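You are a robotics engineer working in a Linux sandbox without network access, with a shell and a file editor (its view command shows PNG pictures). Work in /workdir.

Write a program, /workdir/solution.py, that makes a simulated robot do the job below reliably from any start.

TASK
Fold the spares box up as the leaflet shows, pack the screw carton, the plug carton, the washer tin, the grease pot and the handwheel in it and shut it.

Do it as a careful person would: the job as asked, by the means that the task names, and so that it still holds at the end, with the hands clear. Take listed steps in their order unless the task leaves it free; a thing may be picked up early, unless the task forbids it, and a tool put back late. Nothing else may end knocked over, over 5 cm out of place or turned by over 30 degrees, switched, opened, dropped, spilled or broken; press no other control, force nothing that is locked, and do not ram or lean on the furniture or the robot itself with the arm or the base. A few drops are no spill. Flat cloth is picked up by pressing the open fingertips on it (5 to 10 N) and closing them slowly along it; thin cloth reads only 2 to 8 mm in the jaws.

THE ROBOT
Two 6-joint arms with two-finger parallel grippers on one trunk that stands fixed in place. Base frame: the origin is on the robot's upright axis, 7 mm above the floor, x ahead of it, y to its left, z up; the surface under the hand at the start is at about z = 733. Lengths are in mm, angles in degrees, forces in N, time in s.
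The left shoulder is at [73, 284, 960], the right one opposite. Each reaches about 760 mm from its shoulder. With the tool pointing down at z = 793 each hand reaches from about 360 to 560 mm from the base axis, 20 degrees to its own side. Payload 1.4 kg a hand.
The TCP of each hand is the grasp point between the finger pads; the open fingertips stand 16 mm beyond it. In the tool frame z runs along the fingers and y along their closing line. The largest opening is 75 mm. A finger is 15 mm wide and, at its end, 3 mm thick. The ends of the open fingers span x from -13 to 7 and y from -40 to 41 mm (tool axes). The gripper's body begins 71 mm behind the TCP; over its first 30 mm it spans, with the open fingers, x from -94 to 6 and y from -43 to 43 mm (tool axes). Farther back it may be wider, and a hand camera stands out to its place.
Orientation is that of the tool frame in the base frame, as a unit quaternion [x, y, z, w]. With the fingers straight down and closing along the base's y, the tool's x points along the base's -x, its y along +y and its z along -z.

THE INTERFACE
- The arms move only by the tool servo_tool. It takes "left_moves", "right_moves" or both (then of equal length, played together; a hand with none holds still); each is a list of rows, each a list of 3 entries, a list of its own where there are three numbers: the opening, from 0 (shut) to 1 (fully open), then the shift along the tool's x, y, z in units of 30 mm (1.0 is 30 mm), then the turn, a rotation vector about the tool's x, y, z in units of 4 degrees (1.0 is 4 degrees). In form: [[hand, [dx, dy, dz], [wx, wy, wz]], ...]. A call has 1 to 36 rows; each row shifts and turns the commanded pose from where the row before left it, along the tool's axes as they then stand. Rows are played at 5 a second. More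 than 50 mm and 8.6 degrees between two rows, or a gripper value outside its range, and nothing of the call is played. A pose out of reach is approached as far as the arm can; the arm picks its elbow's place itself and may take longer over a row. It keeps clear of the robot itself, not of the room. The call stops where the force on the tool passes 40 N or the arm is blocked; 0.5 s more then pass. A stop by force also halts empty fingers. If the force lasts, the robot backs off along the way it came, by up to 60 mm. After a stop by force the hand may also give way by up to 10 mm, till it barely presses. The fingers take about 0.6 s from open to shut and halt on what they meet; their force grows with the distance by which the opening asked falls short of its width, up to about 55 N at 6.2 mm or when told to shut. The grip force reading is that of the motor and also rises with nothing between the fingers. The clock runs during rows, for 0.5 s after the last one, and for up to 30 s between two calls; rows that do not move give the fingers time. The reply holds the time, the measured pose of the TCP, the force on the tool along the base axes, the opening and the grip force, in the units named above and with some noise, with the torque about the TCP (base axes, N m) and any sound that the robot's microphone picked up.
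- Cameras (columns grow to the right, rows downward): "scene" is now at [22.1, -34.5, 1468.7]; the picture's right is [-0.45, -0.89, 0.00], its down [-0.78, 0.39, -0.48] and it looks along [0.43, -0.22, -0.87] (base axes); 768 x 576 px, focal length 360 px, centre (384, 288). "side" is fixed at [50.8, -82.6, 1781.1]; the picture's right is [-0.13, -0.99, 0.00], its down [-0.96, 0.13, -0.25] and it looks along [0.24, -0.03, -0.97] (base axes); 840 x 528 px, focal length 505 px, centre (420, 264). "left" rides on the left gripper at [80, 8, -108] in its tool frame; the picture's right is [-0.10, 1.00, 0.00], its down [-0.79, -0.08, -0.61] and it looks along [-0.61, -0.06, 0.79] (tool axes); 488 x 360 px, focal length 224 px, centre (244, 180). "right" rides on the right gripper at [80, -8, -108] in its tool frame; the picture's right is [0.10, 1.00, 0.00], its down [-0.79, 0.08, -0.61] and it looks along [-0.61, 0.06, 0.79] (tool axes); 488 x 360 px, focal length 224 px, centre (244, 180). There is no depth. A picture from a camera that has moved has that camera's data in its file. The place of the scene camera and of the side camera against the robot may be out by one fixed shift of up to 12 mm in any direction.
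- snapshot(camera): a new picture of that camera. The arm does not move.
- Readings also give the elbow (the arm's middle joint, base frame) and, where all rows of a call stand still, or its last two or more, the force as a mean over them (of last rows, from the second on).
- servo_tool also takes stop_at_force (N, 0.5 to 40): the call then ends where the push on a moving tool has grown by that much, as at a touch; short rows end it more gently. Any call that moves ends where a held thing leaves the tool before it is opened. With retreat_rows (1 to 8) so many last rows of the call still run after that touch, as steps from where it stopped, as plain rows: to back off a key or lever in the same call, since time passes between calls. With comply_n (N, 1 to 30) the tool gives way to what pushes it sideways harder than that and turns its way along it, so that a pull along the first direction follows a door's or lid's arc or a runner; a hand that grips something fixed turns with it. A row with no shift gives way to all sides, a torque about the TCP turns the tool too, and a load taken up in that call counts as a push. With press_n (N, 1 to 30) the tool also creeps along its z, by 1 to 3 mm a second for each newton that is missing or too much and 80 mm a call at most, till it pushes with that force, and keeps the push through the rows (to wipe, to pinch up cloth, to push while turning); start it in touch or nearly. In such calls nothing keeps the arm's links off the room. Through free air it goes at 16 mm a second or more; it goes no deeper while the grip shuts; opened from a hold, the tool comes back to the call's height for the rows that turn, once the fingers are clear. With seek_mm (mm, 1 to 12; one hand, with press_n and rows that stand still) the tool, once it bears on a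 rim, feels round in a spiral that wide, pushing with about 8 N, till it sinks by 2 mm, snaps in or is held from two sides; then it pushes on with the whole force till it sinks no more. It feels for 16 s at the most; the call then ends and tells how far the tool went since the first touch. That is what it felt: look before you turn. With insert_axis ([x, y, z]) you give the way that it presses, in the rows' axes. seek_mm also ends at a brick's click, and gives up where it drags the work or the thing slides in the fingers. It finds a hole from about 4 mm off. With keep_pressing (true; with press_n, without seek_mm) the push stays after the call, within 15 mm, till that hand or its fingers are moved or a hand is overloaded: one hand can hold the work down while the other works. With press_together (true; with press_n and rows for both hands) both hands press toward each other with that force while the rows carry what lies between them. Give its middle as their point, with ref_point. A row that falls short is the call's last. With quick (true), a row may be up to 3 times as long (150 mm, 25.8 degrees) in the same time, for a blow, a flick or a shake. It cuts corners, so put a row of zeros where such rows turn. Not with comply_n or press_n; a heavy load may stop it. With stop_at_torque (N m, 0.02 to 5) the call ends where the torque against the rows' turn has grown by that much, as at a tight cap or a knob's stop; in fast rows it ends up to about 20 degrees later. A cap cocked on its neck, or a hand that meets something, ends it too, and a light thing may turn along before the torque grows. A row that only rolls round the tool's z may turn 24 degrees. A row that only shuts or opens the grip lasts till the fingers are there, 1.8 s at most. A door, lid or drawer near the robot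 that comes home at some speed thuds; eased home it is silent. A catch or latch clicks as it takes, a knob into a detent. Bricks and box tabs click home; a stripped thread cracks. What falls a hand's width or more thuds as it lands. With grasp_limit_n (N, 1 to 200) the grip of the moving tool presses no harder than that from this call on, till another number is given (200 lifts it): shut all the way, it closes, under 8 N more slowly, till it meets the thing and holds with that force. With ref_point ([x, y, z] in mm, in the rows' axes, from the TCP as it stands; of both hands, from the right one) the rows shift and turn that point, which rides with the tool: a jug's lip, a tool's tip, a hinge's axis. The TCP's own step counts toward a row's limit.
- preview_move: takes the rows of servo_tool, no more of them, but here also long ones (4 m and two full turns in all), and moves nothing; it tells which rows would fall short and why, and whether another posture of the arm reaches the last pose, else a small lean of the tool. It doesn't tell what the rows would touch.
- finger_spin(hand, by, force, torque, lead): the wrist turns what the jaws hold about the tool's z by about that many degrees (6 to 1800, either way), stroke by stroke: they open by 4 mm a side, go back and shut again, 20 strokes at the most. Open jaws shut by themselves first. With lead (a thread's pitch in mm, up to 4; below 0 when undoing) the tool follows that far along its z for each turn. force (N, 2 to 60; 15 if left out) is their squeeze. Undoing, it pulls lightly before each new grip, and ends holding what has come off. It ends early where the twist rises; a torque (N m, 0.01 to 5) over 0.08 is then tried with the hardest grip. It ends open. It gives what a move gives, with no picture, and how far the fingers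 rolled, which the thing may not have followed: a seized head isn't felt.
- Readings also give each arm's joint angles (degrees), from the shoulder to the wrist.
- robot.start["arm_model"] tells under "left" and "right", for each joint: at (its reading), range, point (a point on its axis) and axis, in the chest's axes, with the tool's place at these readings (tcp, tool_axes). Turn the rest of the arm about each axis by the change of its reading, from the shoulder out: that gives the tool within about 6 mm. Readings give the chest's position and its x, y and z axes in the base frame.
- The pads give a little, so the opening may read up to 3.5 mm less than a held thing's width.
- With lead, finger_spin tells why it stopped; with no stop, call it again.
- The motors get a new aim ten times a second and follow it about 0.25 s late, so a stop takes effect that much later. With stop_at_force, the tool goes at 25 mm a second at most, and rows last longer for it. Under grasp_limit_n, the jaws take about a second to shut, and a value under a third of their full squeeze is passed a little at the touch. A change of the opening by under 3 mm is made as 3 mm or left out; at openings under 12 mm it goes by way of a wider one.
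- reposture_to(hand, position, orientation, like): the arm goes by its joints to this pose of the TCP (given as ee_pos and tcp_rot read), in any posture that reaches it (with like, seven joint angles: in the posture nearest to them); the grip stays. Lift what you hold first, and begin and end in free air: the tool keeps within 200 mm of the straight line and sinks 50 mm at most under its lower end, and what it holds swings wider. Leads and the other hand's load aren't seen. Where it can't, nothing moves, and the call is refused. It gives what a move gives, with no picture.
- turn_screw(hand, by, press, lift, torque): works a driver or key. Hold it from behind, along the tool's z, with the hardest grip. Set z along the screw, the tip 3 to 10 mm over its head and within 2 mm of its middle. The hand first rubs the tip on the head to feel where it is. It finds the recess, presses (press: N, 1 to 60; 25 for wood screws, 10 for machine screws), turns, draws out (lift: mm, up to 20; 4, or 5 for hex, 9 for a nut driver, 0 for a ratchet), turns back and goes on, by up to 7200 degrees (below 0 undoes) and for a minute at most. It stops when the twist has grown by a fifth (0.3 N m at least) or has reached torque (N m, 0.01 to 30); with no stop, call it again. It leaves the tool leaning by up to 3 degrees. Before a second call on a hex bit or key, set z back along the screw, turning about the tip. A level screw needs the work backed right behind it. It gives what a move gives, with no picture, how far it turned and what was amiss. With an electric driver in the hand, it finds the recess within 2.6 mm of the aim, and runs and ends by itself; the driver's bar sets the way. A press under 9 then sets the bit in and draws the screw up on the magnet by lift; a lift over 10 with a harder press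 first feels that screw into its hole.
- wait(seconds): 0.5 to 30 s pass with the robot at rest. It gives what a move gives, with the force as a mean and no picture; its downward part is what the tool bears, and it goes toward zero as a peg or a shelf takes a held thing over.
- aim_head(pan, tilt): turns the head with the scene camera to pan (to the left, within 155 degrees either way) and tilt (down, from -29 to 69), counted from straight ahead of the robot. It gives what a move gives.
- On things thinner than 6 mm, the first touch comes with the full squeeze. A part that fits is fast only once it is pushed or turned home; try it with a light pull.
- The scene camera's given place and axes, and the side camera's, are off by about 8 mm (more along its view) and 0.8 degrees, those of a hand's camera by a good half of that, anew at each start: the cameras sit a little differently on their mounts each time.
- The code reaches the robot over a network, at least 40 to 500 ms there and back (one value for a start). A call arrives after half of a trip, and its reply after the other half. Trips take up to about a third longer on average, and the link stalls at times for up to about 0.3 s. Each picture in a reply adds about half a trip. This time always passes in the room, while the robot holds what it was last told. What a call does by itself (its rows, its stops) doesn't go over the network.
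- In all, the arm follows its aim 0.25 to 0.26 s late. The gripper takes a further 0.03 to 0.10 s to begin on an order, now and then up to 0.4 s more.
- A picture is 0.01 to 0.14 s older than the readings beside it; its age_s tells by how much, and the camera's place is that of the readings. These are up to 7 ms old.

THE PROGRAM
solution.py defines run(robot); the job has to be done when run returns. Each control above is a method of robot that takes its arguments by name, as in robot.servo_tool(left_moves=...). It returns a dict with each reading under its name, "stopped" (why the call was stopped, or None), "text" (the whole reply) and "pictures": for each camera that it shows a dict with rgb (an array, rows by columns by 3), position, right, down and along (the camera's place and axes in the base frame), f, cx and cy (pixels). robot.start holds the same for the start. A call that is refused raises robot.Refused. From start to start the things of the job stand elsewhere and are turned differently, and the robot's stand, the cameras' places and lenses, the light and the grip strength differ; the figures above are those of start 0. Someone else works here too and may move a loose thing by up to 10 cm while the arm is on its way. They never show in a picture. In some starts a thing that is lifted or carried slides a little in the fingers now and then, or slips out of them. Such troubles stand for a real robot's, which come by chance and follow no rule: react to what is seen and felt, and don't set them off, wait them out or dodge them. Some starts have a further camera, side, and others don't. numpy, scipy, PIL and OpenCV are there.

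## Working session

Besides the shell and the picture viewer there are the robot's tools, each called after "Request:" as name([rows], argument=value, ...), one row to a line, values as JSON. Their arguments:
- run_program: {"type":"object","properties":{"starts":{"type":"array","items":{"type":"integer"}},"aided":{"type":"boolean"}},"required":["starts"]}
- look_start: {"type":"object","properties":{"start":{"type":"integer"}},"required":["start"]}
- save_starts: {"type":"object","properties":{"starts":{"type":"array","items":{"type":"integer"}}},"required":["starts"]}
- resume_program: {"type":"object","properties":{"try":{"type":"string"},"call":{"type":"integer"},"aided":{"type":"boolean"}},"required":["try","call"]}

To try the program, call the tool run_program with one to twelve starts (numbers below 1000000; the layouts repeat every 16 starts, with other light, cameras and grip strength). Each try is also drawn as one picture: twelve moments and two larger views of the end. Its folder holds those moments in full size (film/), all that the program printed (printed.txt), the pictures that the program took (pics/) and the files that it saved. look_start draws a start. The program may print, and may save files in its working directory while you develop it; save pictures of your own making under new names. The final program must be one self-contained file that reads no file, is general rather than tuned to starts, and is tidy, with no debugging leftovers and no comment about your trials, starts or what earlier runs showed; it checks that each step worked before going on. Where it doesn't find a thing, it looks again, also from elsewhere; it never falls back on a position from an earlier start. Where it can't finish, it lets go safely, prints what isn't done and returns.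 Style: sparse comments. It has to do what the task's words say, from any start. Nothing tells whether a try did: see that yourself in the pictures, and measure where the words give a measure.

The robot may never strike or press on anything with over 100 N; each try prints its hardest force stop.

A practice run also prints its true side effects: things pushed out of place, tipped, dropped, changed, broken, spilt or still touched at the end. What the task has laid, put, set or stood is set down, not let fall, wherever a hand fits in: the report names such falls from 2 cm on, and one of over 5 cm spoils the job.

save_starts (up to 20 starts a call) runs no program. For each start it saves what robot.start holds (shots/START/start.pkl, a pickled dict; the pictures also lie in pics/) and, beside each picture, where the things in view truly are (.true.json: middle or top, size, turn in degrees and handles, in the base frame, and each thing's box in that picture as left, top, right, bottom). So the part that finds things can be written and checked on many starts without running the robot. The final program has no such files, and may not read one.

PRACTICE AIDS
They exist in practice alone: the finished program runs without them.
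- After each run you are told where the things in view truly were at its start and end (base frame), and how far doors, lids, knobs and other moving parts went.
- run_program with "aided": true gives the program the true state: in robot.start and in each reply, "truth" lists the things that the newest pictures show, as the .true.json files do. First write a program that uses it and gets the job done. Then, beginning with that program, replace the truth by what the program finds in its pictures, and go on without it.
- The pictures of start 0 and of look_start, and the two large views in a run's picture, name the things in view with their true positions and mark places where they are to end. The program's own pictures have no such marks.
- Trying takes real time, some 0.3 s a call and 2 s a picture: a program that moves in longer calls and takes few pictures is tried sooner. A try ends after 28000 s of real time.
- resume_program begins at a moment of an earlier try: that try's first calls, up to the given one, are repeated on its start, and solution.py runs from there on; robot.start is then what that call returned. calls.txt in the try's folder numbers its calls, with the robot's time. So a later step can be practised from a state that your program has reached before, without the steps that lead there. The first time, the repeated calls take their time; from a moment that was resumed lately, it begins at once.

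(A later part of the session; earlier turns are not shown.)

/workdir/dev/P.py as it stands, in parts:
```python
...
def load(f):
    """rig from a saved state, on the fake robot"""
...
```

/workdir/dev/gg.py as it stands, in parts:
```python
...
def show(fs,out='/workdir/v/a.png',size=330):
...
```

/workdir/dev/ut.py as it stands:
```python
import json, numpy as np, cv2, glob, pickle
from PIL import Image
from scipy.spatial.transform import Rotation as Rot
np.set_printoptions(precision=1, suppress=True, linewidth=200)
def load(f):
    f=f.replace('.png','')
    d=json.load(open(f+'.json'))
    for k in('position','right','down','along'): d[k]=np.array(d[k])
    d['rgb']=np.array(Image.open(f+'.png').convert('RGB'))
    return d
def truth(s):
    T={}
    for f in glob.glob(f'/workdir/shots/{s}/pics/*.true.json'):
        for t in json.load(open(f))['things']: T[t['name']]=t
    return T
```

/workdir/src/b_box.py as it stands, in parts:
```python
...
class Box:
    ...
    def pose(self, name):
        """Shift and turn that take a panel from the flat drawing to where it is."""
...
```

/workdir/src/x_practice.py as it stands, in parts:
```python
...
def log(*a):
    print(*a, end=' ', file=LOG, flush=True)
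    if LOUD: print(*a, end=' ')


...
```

View /workdir/v/a.png

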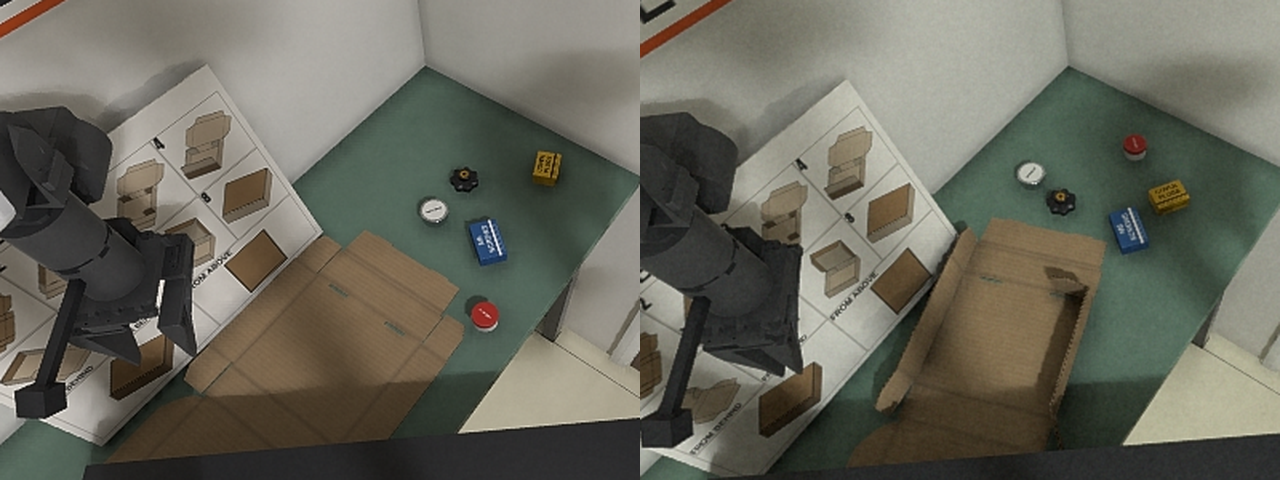

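```bash
cd /workdir; cat > dev/lq.sh <<'E'
# usage: lq.sh RUN START FROMSTEP [width]
sed -n "/#$3 *\$/,\$p" /workdir/runs/$1_start$2/log.txt | tail -n +2 | sed -E 's/the finger slipped off the card//g; s/the arms were stopped: //g; s/the force on the tool passed its limit//g; s/  +/ /g; s/\(the readings are[^=]*one//; s/DRIFT (.)[a-z]* \[[^]]*\]/D\1/g; s/^[0-9]+s //; s/\. / /g; s/\.\]/]/g; s/row [0-9]+ \(row [0-9]+: the arm//; s/ mm and [0-9.]+ degrees\)//' | cut -c1-${4:-400}; echo
E
for a in "1 11" "3 11" "4 9" "6 13" "7 12"; do set -- $a; echo "== $1"; sh dev/lq.sh 105 $1 $2 330; done
```

```text
== 1
<bw@1008> plan-20 r (0, 1, -10) 0,-35 g 4/7/7,18/14/14 g 4/5/4,18/16/18 => [-3 -1] 0 bw4/4 lf57/75 
<bw@1035> plan-18 r (40, 1, 0) 0,-35 g 6/8/8,16/13/13 g 6/11/12,16/9/9 => [-4 -1] 0 bw6/12 l16/9 lf56/69 #12 
<l@1062> place -124->-49 480,-20,152 slid l 5 5 plan-52 r -0,-35 g 5/10/9,36/29/30 g 5/9/8,36/29/31 => [-3 -0] -1 bw5/8 l36/31 lf56/68 rfe90/85 #13 
<l@1099> place -150->-16 420,60,152 slid l 10 10 plan-12 l (0, 1, 30) -0,115 lag [ 1 -6 5] lag [ 2 -1 4] lag [ 2 -1 3] lag [1 0 1] <near@1122> g 5/9/9,28/18/18 g 3/14/14,28/12/12 => [-3 -0] 0 bw3/14 l28/12 lf56/69 llw95/99 rfe90/85 
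<l@1162> plan-23 l (0, 1, 30) 0,115 lag [ 1 -5 3] lag [ 1 -1 5] lag [ 1 -1 1] lag [ 1 -0 2] <near@1175> GLOST [36, 36, 36, 19, 25, 42, 35, 34] g 3/14/14,28/38/38 g 2/6/7,11/28/29 => [-20 -40] -1 bw2/7 l11/29 lf56/69 llw81/99 rfe90/85 
<l@1219> plan-8 l (-30, 1, 20) 0,115 lag [-3 -4 4] lag [-1 -1 7] lag [ 1 -2 1] lag [ 1 -3 2] <near@1232> GLOST [24, 24, 24, 19, 29, 28, 28, 28] [22, 22, 65, 25, 28, 28, 31] g 1/68/66,11/54/53 GLOST [22, 22, 17, 34, 17, 33, 17, 22] [34, 24, 29, 44, 40, 24, 218] g 1/14/10,6/-4/-5 => [-2 -1] 0 bw1/10 l6/-5 lf56/69 llw79/98 rfe90/84
<l@1271> place -inf->-27 420,140,152 slid l 6 6 plan-26 l (0, 1, 10) 0,115 lag [ 3 -3 0] lag [ 3 -3 3] lag [ 1 -3 -2] lag [ 0 -3 2] <near@1294> g 2/6/5,6/9/8 g 1/9/9,5/-5/-5 => [-3 -1] 0 bw1/9 l5/-5 lf33/68 llw79/97 rfe90/84 
<l@1329> plan-31 l (0, 1, 10) -0,115 lag [ 1 -5 1] lag [ 1 -3 4] lag [ 2 -4 3] lag [ 2 -3 4] <near@1342> g 1/8/7,5/6/5 g 1/7/6,4/-3/-4 => [-2 -1] 0 bw1/6 l4/-4 lf32/68 llw79/96 rfe90/84 
<l@1377> place -inf->-inf None FAILED the hands cannot get at the box g 1/6/5,4/8/7 g 1/8/8,4/-2/-2 => [-3 -1] 0 bw1/8 l4/-2 lf32/64 llw79/92 rfe90/83 <err@1387> ERR Failed('the lid could not be folded: the hands cannot get at the box') ['job:2101', 'fold:1695'] 

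== 3
<bw@1108> plan-29 r (40, -1, -30) -15,-45 [' would meet the other arm; short by 4.0'] FAILED out of reach Dr Dl g 4/5/5,1/-7/-7 g 4/4/5,1/-3/-3 => [ 5 -1] 0 bw4/5 l1/-3 lf56/63 
<bw@1136> plan-29 r (40, -1, -30) -15,-45 [' would meet the other arm; short by 5.0'] FAILED out of reach Dr Dl g 4/8/9,0/-8/-8 g 4/6/6,0/-4/-4 => [ 4 -1] 0 bw4/6 l0/-4 
<bw@1164> plan-29 r (40, -1, -30) -15,-45 [' would meet the other arm; short by 5.0'] FAILED out of reach Dr Dl g 4/6/7,-0/-4/-3 g 4/6/6,-0/-3/-2 => [ 6 -1] 0 bw4/6 lf68/64 
<bw@1192> plan-26 r (40, -1, -30) -15,-45 [' would meet the other arm; short by 7.0'] FAILED out of reach Dr Dl g 5/7/7,-0/-7/-7 g 5/9/8,-0/-7/-6 => [ 5 -1] 0 bw5/8 l-0/-6 lf58/62 
<bw@1220> plan-26 r (40, -1, -30) -15,-45 [' would meet the other arm; short by 6.0'] FAILED out of reach Dr Dl g 5/8/8,-0/-7/-7 g 5/9/9,-0/-8/-7 => [ 5 -2] 0 bw5/9 l-0/-7 lf58/62 
<bw@1248> plan-27 r (40, -1, -30) -15,-45 [' would meet the other arm; short by 6.0'] FAILED out of reach Dr Dl g 5/9/10,-0/-5/-4 g 5/6/7,-0/-2/-1 => [ 6 -2] 0 bw5/7 lf68/63 <err@1276> ERR Failed('the back wall could not be folded: out of reach') ['job:2101', 'fold:1695'] 

== 4
<rlw@921> plan-27 l (47, -1, -20) -50,275 slip 0 [ 95.5 -28.5 -43.8] FAILED g 0/2/1 => [-3 0] 0 rlw0/1 
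<rlw@948> plan-28 l (47, -1, -20) -50,275 slip 0 [100.6 -33.6 -41.6] FAILED g 0/0/1 => [-3 0] 0 rlw0/1 
<rlw@975> plan-29 l (47, -1, -20) -50,275 slip 0 [106 -34.4 -44.5] FAILED g 0/-1/-1 => [-3 1] 0 lf64/68 rlw0/-1 
<rlw@1002> plan-32 l (15, -1, -30) -50,243 slip 0 [117.8 -34.4 -43.1] FAILED g 0/1/1 => [-4 1] 0 rlw0/1 
<rlw@1029> plan-36 l (15, -1, -30) -50,243 slip 0 [121.1 -33.3 -44.8] FAILED g 0/2/2 => [-3 1] 0 rlw0/2 
<rlw@1056> plan-41 l (15, -1, -30) -50,243 slip 0 [117.2 -20.6 -43 ] FAILED g 0/0/0 => [-3 1] 0 rlw0/0 <err@1083> ERR Failed('the right lid wing could not be folded: ') ['job:2101', 'fold:1695'] 

== 6
<l@1302> plan-17 r (30, -1, -30) 0,115 lag [-3 6 2] lag [-3 6 3] lag [-0 6 4] lag [0 5 4] <near@1314> g 38/84/82,82/88/87 g 86/83/83,82/85/85 => [-2 1] 0 l82/85 lf91/64 lfe90/86 lbe89/82 rbe89/76 
<l@1343> plan-11 r (30, -1, -20) -0,115 lag [-0 1 3] lag [-0 0 2] lag [-0 0 -1] lag [-1 0 -1] <near@1354> GLOST [0, 0, 0, 0, 0, 0, 13, 0] [132, 132, 52, 22, 14, 0, 10] g 86/83/82,83/88/88 g 86/83/83,83/88/87 => [-2 1] 0 bw86/83 l83/87 lf91/64 lbe89/82 rbe89/76 
END <end@1396> 

== 7
<l@1222> place -131->-50 560,-100,12 slid r 5 5 place -150->-inf None FAILED the hands cannot get at the box g 8/10/10,16/12/12 g 8/13/12,16/9/10 => [7 2] 0 bw8/12 l16/10 lf53/62 #13 
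<l@1242> place -150->-22 460,-60,44 slid r 5 5 plan-17 r (30, -1, -10) 0,115 lag [-6 3 1] lag [-5 5 6] lag [-5 6 7] lag [-4 8 6] <near@1265> GLOST [10, 10, 10, 0, 11, 12, 0, 0] [35, 35, 54, 35, 13, 0, 0] g 9/47/47,67/44/43 g 9/43/43,67/48/47 => [-306 -225] -91 bw9/43 l67/47 lf53/62 
<l@1304> place -150->-54 320,100,-92 place -150->-54 320,100,-92 place -150->-54 320,100,-92 place -150->-54 320,100,-92 FAILED the hands cannot get at the box g 9/40/40,67/50/50 g 9/39/32,67/65/58 => [-310 -229] -91 bw9/32 l67/58 lf53/62 
<l@1310> place -150->-54 320,100,-92 place -150->-54 320,100,-92 place -150->-54 320,100,-92 place -150->-54 320,100,-92 FAILED the hands cannot get at the box g 9/33/33,67/57/57 g 9/76/70,67/25/20 => [-293 -212] -91 bw9/70 l67/20 lf53/62 
<l@1320> place -150->-inf None FAILED the hands cannot get at the box g 9/76/78,67/14/12 g 8/75/76,53/98/98 => [-309 -238] -71 bw8/76 l53/98 lf47/62 lbe84/78 
END <end@1332> 
```

```bash
cd /workdir; for n in 2 6 7 10 11; do sh dev/lq.sh 105 $n 11 230 | grep -v -E "lag|^END|^$" | head -4 | sed "s/^/$n /"; done; cd runs; ls 105_start1/film 105_start7/film | tr '\n' ' '; grep -E "^(1122|1265) " 105_start1/calls.txt 105_start7/calls.txt; cd ../dev; python3 - <<'E'
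import P,numpy as np
for f in ('105_start1/1122','105_start7/1265','105_start6/1314'):
    rig=P.load(f); b=rig.box
    print(f,b.centre,round(b.yaw),[(h[0],((a.pose(at=P.TIP)[0]-b.centre)@b.axes).round(),a.force@b.axes) for h,a in rig.arms.items()])
E
```

```text
2 <bw@1151> place -104->-13 520,-120,36 slid r 3 3 plan-13 l (0, 1, -10) 0,-35 g 0/16/15,6/5/4 g 14/18/17,6/0/1 => [-3 1] 0 wt80/83 bw14/17 l6/1 lf60/76 lbe85/79 #12 
2 <l@1188> place -52->-34 480,-120,16 slid r 5 5 plan-40 l -15,-45 g 14/34/35,8/7/7 g 34/39/38,8/1/2 => [-4 1] 0 wt80/83 bw34/38 l8/2 lf60/76 lbe85/79 rbe83/79 
2 <l@1225> plan-28 l -15,-45 g 34/41/41,9/3/4 g 37/40/40,9/5/6 => [-4 1] 0 wt80/83 l9/6 lf60/76 lbe85/79 rbe84/79 #13 
6 <bw@1213> plan-21 l (40, -1, 10) -0,-35 g 0/17/16,4/5/4 g 17/20/19,4/1/1 => [ 0 -0] 0 bw17/19 l4/1 lf57/67 lfe90/86 lbe83/79 #12 
6 <l@1240> place -127->-55 440,-80,16 slid r 2 2 plan-48 l -15,-45 g 17/33/33,7/6/6 g 33/38/37,7/0/1 => [-1 0] 0 bw33/37 l7/1 lf57/64 lfe90/85 lbe83/79 rbe83/77 
6 <l@1276> plan-29 l -15,-45 g 33/42/42,8/1/2 g 38/40/39,8/4/6 => [-1 0] 0 l8/6 lf57/64 lfe90/86 lbe84/79 rbe84/77 #13 
7 <bw@1141> plan-12 l (0, -1, -20) -0,-35 g 0/5/5,19/17/16 g 4/7/6,19/15/15 => [7 1] 1 bw4/6 l19/15 lf54/68 
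7 <bw@1168> plan-11 l (40, -1, -10) -0,-35 g 4/10/10,18/13/13 g 7/9/9,18/14/14 => [7 1] 0 bw7/9 l18/14 lf53/65 
7 <bw@1195> plan-11 l (40, -1, -10) -0,-35 g 7/13/12,16/9/9 g 8/12/12,16/10/9 => [6 1] 0 bw8/12 l16/9 lf53/64 #12 
7 <l@1222> place -131->-50 560,-100,12 slid r 5 5 place -150->-inf None FAILED the hands cannot get at the box g 8/10/10,16/12/12 g 8/13/12,16/9/10 => [7 2] 0 bw8/12 l16/10 lf53/62 #13 
10 <bw@1089> plan-16 r (0, 1, 0) -15,-45 g 16/17/17,6/2/3 g 16/18/18,6/1/3 => [-4 4] 0 bw16/18 lf54/67 #12 
10 <l@1116> place -128->-62 460,40,160 slid l 5 5 plan-55 r -0,-35 g 33/30/30,9/11/11 g 33/38/37,9/2/2 => [-5 5] 0 wt82/77 bw33/37 l9/2 lf54/65 rfe90/86 rbe83/78 
10 <l@1152> plan-37 r 0,-35 g 37/37/37,10/8/9 g 37/43/44,10/-1/1 => [-5 4] 0 wt82/77 bw37/44 l10/1 lf54/65 rfe90/86 rbe84/78 
10 <l@1178> plan-34 r 0,-35 g 40/38/38,10/11/12 g 40/43/43,10/4/5 => [-5 4] 0 wt82/77 l10/5 lf54/62 lbe85/81 rfe90/85 rbe85/78 #13 
11 <bw@1057> plan-16 l (0, -1, 10) -0,-35 g 15/20/21,7/0/0 g 15/20/20,7/1/1 => [-7 2] 0 bw15/20 l7/1 lf56/69 llw92/98 lbe83/79 #12 
11 <l@1084> place -122->-47 460,-140,14 slid r 3 3 plan-41 l -15,-45 g 15/34/35,7/7/8 g 27/30/29,17/14/15 => [-5 1] 0 wt80/75 iw99/105 l17/15 lf56/67 llw92/98 lbe83/79 #13 
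105_start1/film: 00_0s.png 01_906s.png 02_1460s.png 03_1876s.png 04_2118s.png 05_2214s.png 06_2364s.png 07_2507s.png 08_2724s.png 09_2917s.png 10_3024s.png 11_3152s.png  105_start7/film: 00_0s.png 01_965s.png 02_1414s.png 03_1736s.png 04_1953s.png 05_2045s.png 06_2203s.png 07_2305s.png 08_2399s.png 09_2485s.png 10_2582s.png 11_2732s.png 105_start1/calls.txt:1122 2560.6 s servo_tool
105_start1/calls.txt:1265 2846.2 s wait
105_start7/calls.txt:1122 2186.7 s servo_tool
105_start7/calls.txt:1265 2537.2 s servo_tool
105_start1/1122 [410.4  57.5 735.8] 152 [('l', array([ -6., -79., 124.]), array([-0.2, -0.5,  0.6])), ('r', array([-1., 98., 23.]), array([2.3, 2. , 1.9]))]
105_start7/1265 [458.2 -64.  736.3] 43 [('l', array([ 2., 93., 27.]), array([0.8, 1.9, 1. ])), ('r', array([-22., -70., 126.]), array([2.3, 1.2, 4.5]))]
105_start6/1314 [440.8 -79.9 743.3] 16 [('l', array([ 0., 97., 25.]), array([-1.3,  1.1,  1. ])), ('r', array([-24., -74., 126.]), array([0.2, 1.9, 1.7]))]
```

```bash
cd /workdir/dev; python3 - <<'E'
import gg
gg.show(['/workdir/runs/105_start1/g1099.pkl','/workdir/runs/105_start6/g1396.pkl'],size=400)
E
```

```text
(no output)
```

View /workdir/v/a.png

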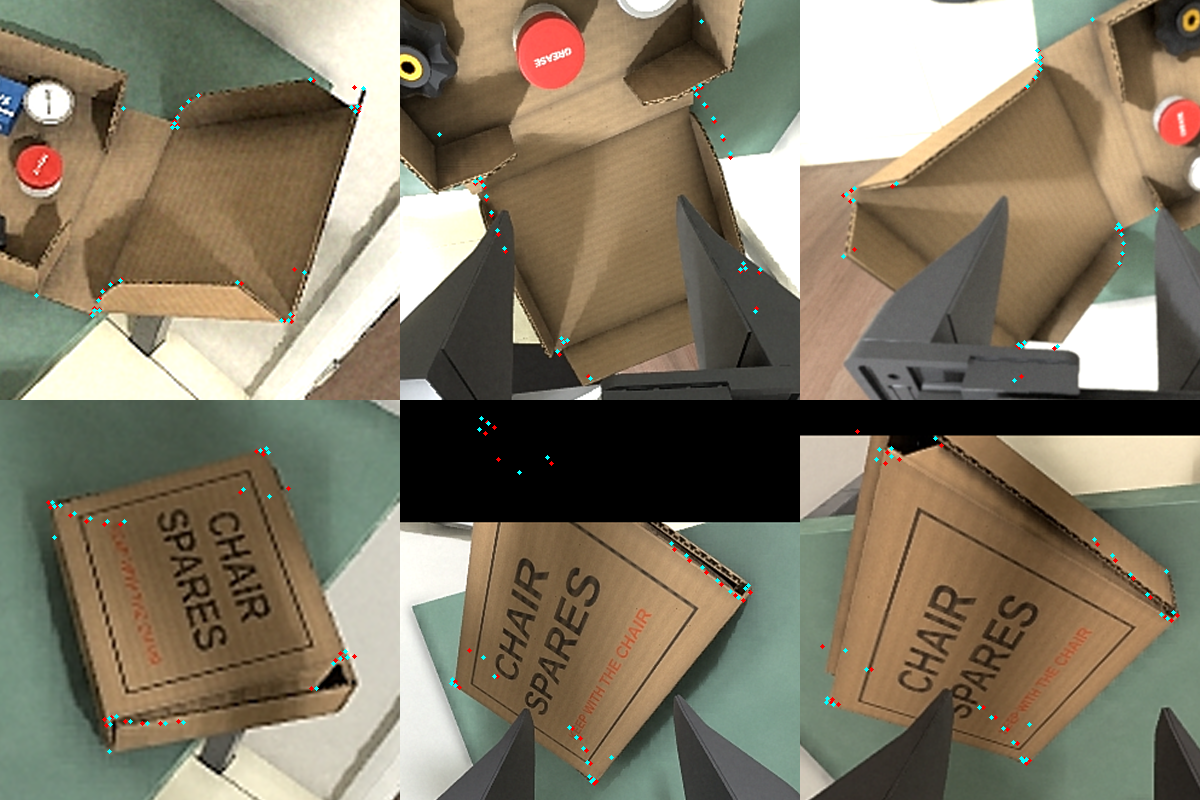

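```bash
cd /workdir/src; wc -l *.py; cat a_kin.py b_box.py
```

```text
   162 a_kin.py
   101 b_box.py
   366 c_rig.py
   568 d_see.py
   229 e_plan.py
   274 f_fold.py
   145 g_pack.py
   122 h_lid.py
    29 i_run.py
   116 x_practice.py
  2112 total
"""Folds the spares box, packs the five spares in it and shuts it. Lengths in mm, angles in degrees."""
import re
from contextlib import contextmanager, suppress
from copy import deepcopy
from functools import cache, partial
from itertools import product

import cv2
import numpy as np
from scipy.ndimage import map_coordinates
from scipy.optimize import least_squares
from scipy.sparse.csgraph import dijkstra
from scipy.spatial.transform import Rotation as Rot


class Failed(Exception):
    """A step could not be done."""


# ---------------------------------------------------------------- kinematics

HANDS = ("left", "right")
SIDE = {"left": 1.0, "right": -1.0}
OTHER = {"left": "right", "right": "left"}
X, Y, Z = np.eye(3)
DOWN = np.diag([-1.0, 1.0, -1.0])
TIP = 16.0 * Z
OPEN = 75.0
Q_LOW = np.array([-148.0, -88, 30, -88, 2, -118])
Q_HIGH = np.array([173.0, 118, 175, 88, 178, 118])


def unit(v):
    return v / np.maximum(np.linalg.norm(v, axis=-1, keepdims=True), 1e-9)


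def rot(axis, deg):
    x, y, z = axis
    K, angle = np.array([[0, -z, y], [z, 0, -x], [-y, x, 0]]), np.radians(deg)[..., None, None]
    return np.eye(3) + np.sin(angle) * K + (1 - np.cos(angle)) * (K @ K)


def turned(vector):
    return Rot.from_rotvec(vector, degrees=True).as_matrix()


def heading(deg):
    return np.array([np.cos(np.radians(deg)), np.sin(np.radians(deg)), 0.0])


def bearing(v):
    return np.degrees(np.arctan2(v[1], v[0]))


def wrap(deg, period=360.0):
    return (deg + period / 2) % period - period / 2


def leaning(yaw, toward=0.0, lean=0.0):
    """The tool down and turned by yaw, its fingers then swung toward a bearing."""
    return rot(heading(toward - 90), lean) @ rot(Z, yaw) @ DOWN


def ik(hand, p, R):
    """Joint angles for poses of the TCP; the elbow's is out of range where the arm is too short."""
    s = SIDE[hand]
    w = p - 166.2 * R[..., 2] - 44.0 * R[..., 0] - (60.0, 300.0 * s, 960.0)
    pan = np.arctan2(w[..., 1], w[..., 0])
    L = rot(Z, -np.degrees(pan)) @ R
    swing = np.arcsin(np.clip(L[..., 1, 2], -1, 1))
    dip = np.pi / 2 - np.arctan2(L[..., 0, 2], -L[..., 2, 2])
    roll = np.arctan2(L[..., 1, 0], L[..., 1, 1])
    r = np.hypot(w[..., 0], w[..., 1]) - 20.0 - 74.0 * np.cos(dip)
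    h = w[..., 2] + 74.0 * np.sin(dip)
    upper, fore, kink = 264.0, np.hypot(245.0, 60.0), np.arctan2(60.0, 245.0)
    stretch = (r * r + h * h - upper ** 2 - fore ** 2) / (2 * upper * fore)
    bend = np.arccos(np.clip(stretch, -1, 1))
    q2 = np.arctan2(r, h) - np.arctan2(fore * np.sin(bend), upper + fore * np.cos(bend))
    q3 = bend + kink - np.maximum(stretch - 1, 0)
    return np.degrees(np.stack([-s * pan, q2, q3, dip - q2 - q3 + np.pi / 2, np.pi / 2 + s * swing, -s * roll], -1))


def frames(hand, q):
    """Points on the six joint axes, the axes, and the pose of the TCP."""
    s = SIDE[hand]
    R = rot(Z, -s * q[..., 0])
    points = [0 * R[..., 0] + (60.0, 300.0 * s, 960.0)]
    axes = [-s * R[..., 2]] + [R[..., 1]] * 3
    for link, turn in (((20.0, 0, 0), q[..., 1]), ((0, 0, 264.0), q[..., 2] - 90), ((245.0, 0, 60.0), q[..., 3])):
        points.append(points[-1] + R @ link)
        R = R @ rot(Y, turn)
    points += [points[-1] + 74.0 * R[..., 0]] * 2
    axes.append(s * R[..., 2])
    R = R @ rot(Z, s * (q[..., 4] - 90))
    axes.append(-s * R[..., 0])
    R = R @ rot(X, -s * q[..., 5]) @ np.array([[0, 0, 1.0], [0, 1, 0], [-1, 0, 0]])
    return np.stack(points, -2), np.stack(axes, -2), points[-1] + R @ (44.0, 0, 166.2), R


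def sag(hand, q):
    """How far the links' weight bends the arm beyond its readings."""
    points, axes, p, R = frames(hand, q)
    centres = np.concatenate([(points[..., 1:4, :] + points[..., 2:5, :]) / 2, (p + R @ (-44, 0, -120))[..., None, :]], -2)
    levers = np.cross(centres[..., None, :, :] - points[..., None, :], axes[..., None, :])[..., 2]
    borne = np.arange(6)[:, None] < (2, 3, 4, 6)
    return (levers * borne) @ (1.4, 1.0, 0.45, 1.0) * np.array([0, 1, 1, 8, 8, 8]) / 1000


# Balls (x, y, z, radius) in the tool frame that cover a finger, and the gripper with its camera.
FINGER_BALLS = np.array([(1, 1.5, 11, 5), (0, 3, 0, 6), (-11, 3, 0, 6), (-2, 5, -16, 8), (-20, 5, -16, 8),
                         (-4, 8, -34, 10), (-30, 8, -34, 10), (-2, 14, -54, 12), (-34, 14, -62, 13),
                         (-59, 9, -51, 14), (-85, 15, -62, 12)], float)
BODY_BALLS = np.array([(x, y, -83, 14 if y else 19) for x in (-10, -44, -79) for y in (-30, 0, 30)]
                      + [(-44, 0, -115, 32), (-43, 0, -160, 34), (10, 8, -116, 12), (46, 8, -118, 16), (85, 8, -121, 18)], float)
PADS = 14


def arm_balls(hand, q, width, shift=0 * Z):
    """Centres and radii of the balls that cover an arm in each posture; the first PADS are the fingers' ends."""
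    points, axes, p, R = frames(hand, q)
    fingers = np.repeat(FINGER_BALLS, 2, 0)
    sign = np.resize([1.0, -1.0], len(fingers))
    fingers[:, 1] *= sign
    tool = np.vstack([fingers, BODY_BALLS * (1, SIDE[hand], 1, 1)])
    spread = np.r_[sign, np.zeros(len(BODY_BALLS))] * np.reshape(width, (-1, 1)) / 2
    centres = [p[:, None] + (tool[:, :3] + shift + spread[..., None] * Y) @ R.transpose(0, 2, 1)]
    links = [(points[:, 4] + SIDE[hand] * axes[:, 4] * d, 37) for d in (22, 70)]
    links += [(points[:, 3], 46), ((points[:, 3] + points[:, 4]) / 2 + SIDE[hand] * axes[:, 4] * 55, 30)]
    links += [(points[:, 3] + (points[:, 2] - points[:, 3]) * t, 34 + 12 * t) for t in np.linspace(0.15, 1, 7)]
    links += [(points[:, 2] + (points[:, 1] - points[:, 2]) * t, 42) for t in (0.15, 0.3, 0.45, 0.6)]
    centres += [c[:, None] for c, _ in links]
    return np.concatenate(centres, 1), np.r_[tool[:, 3], [r for _, r in links]]


def block(origin, axes, low, high):
    low, high = np.minimum(low, high), np.maximum(low, high)
    return origin + axes @ (low + high) / 2, axes, (high - low) / 2


def block_gaps(centres, radii, blocks):
    """Each ball's gap to the nearest block, as far as it is under 80."""
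    radii = np.broadcast_to(radii, centres.shape[:-1])
    gaps, heights = np.full(radii.shape, 80.0), centres[..., 2] - radii
    for middle, axes, half in blocks:
        near = heights - gaps < middle[2] + np.abs(axes[2]) @ half
        d = np.abs((centres[near] - middle) @ axes) - half
        out = np.maximum(d, 0)
        deep = np.maximum(np.maximum(d[:, 0], d[:, 1]), d[:, 2])
        gaps[near] = np.minimum(gaps[near], np.sqrt(np.einsum("ni,ni->n", out, out)) + np.minimum(deep, 0) - radii[near])
    return gaps


def ball_gaps(a, b, radii):
    """The gap between two arms for each pair of their postures."""
    u, v = a.reshape(-1, 3), b.reshape(-1, 3)
    d = np.sqrt(np.maximum((u * u).sum(1)[:, None] + (v * v).sum(1) - 2 * u @ v.T, 0))
    return ((d.reshape(len(a), len(radii), len(b), len(radii)) - radii).min(3) - radii[:, None]).min(1)


TRUNK = [block(0 * Z, np.eye(3), low, high) for low, high in (
    ((-65, -410, 792), (164, 410, 856)), ((-70, -45, 0), (45, 45, 1500)),
    ((-20, 225, 850), (125, 375, 1050)), ((-20, -225, 850), (125, -375, 1050)))]

# ---------------------------------------------------------------- the box

CARD = 3.0


def blank_panels():
    """For each panel: its parent, a point of its crease, the way out from the parent and its outline when flat."""
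    def band(x0, y0, x1, y1):
        return [(-x0, y0), (x0, y0), (x1, y1), (-x1, y1)]

    panels = {
        "base": (None, (0, 0), 0, band(101.5, -91.5, 101.5, 91.5)),
        "front wall": ("base", (0, -91.5), -90, band(101.5, -91.5, 101.5, -140.8)),
        "wall top": ("front wall", (0, -140.8), -90, band(97, -140.8, 97, -147.4)),
        "inner wall": ("wall top", (0, -147.4), -90, band(97, -147.4, 97, -192)),
        "back wall": ("base", (0, 91.5), 90, band(101.5, 91.5, 101.5, 140.5)),
        "lid": ("back wall", (0, 140.5), 90, band(96.5, 140.5, 96.5, 314.5)),
        "lid flap": ("lid", (0, 314.5), 90, band(92, 314.5, 80, 356.5)),
    }
    for name, s in (("left", -1), ("right", 1)):
        def mirrored(points, t=1):
            return [(s * x, t * y) for x, y in points]

        panels[name + " side"] = ("base", (101.5 * s, 0), 90 - 90 * s, mirrored([(101.5, -88), (150.5, -88), (150.5, 88), (101.5, 88)]))
        panels[name + " lid wing"] = ("lid", (96.5 * s, 228), 90 - 90 * s, mirrored(
            [(96.5, 146), (111, 155), (123, 167), (132, 180.5), (138, 194), (138, 295.5), (96.5, 309.5)]))
        for end, t in (("front", -1), ("back", 1)):
            panels[f"{name} {end} ear"] = (name + " side", (126.5 * s, 88 * t), 90 * t, mirrored(
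                [(104, 88), (148.6, 88), (148.6, 127), (139, 146), (104, 146)], t))
    return {name: (parent, np.array([*at, CARD / 2]), way, np.c_[outline, np.full(len(outline), CARD / 2)])
            for name, (parent, at, way, outline) in panels.items()}


PANELS = blank_panels()
SIDES = ("right side", "left side")
EARS = ("left front ear", "right front ear", "left back ear", "right back ear")
WINGS = ("right lid wing", "left lid wing")


def borne_by(names):
    """These panels and all that hang on them."""
    names = set(names)
    for name, (parent, *_) in PANELS.items():
        if parent in names:
            names.add(name)
    return names


class Box:
    """The place of the box and the angles of its creases. Its x points to the right side, its y to the back."""

    def __init__(self, centre, yaw, angles=None):
        self.centre, self.yaw, self.axes = np.array(centre, float), yaw, rot(Z, yaw)
        self.angles, self.poses = dict(angles or dict.fromkeys(PANELS, 0.0)), {"base": (self.centre, self.axes)}

    def moved(self, centre, yaw):
        return Box(centre, yaw, self.angles)

    def folded(self, angles):
        return Box(self.centre, self.yaw, {**self.angles, **angles})

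    def at(self, x, y, z):
        return self.centre + self.axes @ (x, y, z)

    def distance(self, other):
        return np.linalg.norm(np.r_[(other.centre - self.centre)[:2], 2.5 * (other.yaw - self.yaw)])

    def holds(self, p):
        return np.abs((p - self.centre) @ self.axes[:, :2]).max() < 95

    def pose(self, name):
        """Shift and turn that take a panel from the flat drawing to where it is."""
        if name not in self.poses:
            parent, pivot, way, _ = PANELS[name]
            o, M = self.pose(parent)
            turn = rot(heading(way - 90), self.angles[name])
            self.poses[name] = o + M @ (pivot - turn @ pivot), M @ turn
        return self.poses[name]

    def crease(self, name):
        """A crease's middle and axes: x out of the parent panel, y along the crease, z to the inside of the box."""
        parent, pivot, way, _ = PANELS[name]
        o, M = self.pose(parent)
        return o + M @ pivot, M @ rot(Z, way)

    def outline(self, name):
        o, M = self.pose(name)
        return o + PANELS[name][3] @ M.T

    def blocks(self, without=()):
        return [block(*self.pose(name), flat.min(0) - Z * CARD / 2, flat.max(0) + Z * CARD / 2)
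                for name, (_, _, _, flat) in PANELS.items() if name not in without]

    def hides(self, eye, points):
        hidden = np.zeros(len(points), bool)
        for middle, axes, half in self.blocks():
            a, b = (eye - middle) @ axes, (points - middle) @ axes
            crossing = a + (b - a) * a[2] / (a[2] - b[:, 2:] + 1e-9)
            hidden |= (a[2] * b[:, 2] < 0) & (np.abs(b[:, 2]) > 0.5) & (np.abs(crossing) < half).all(1)
        return hidden
```

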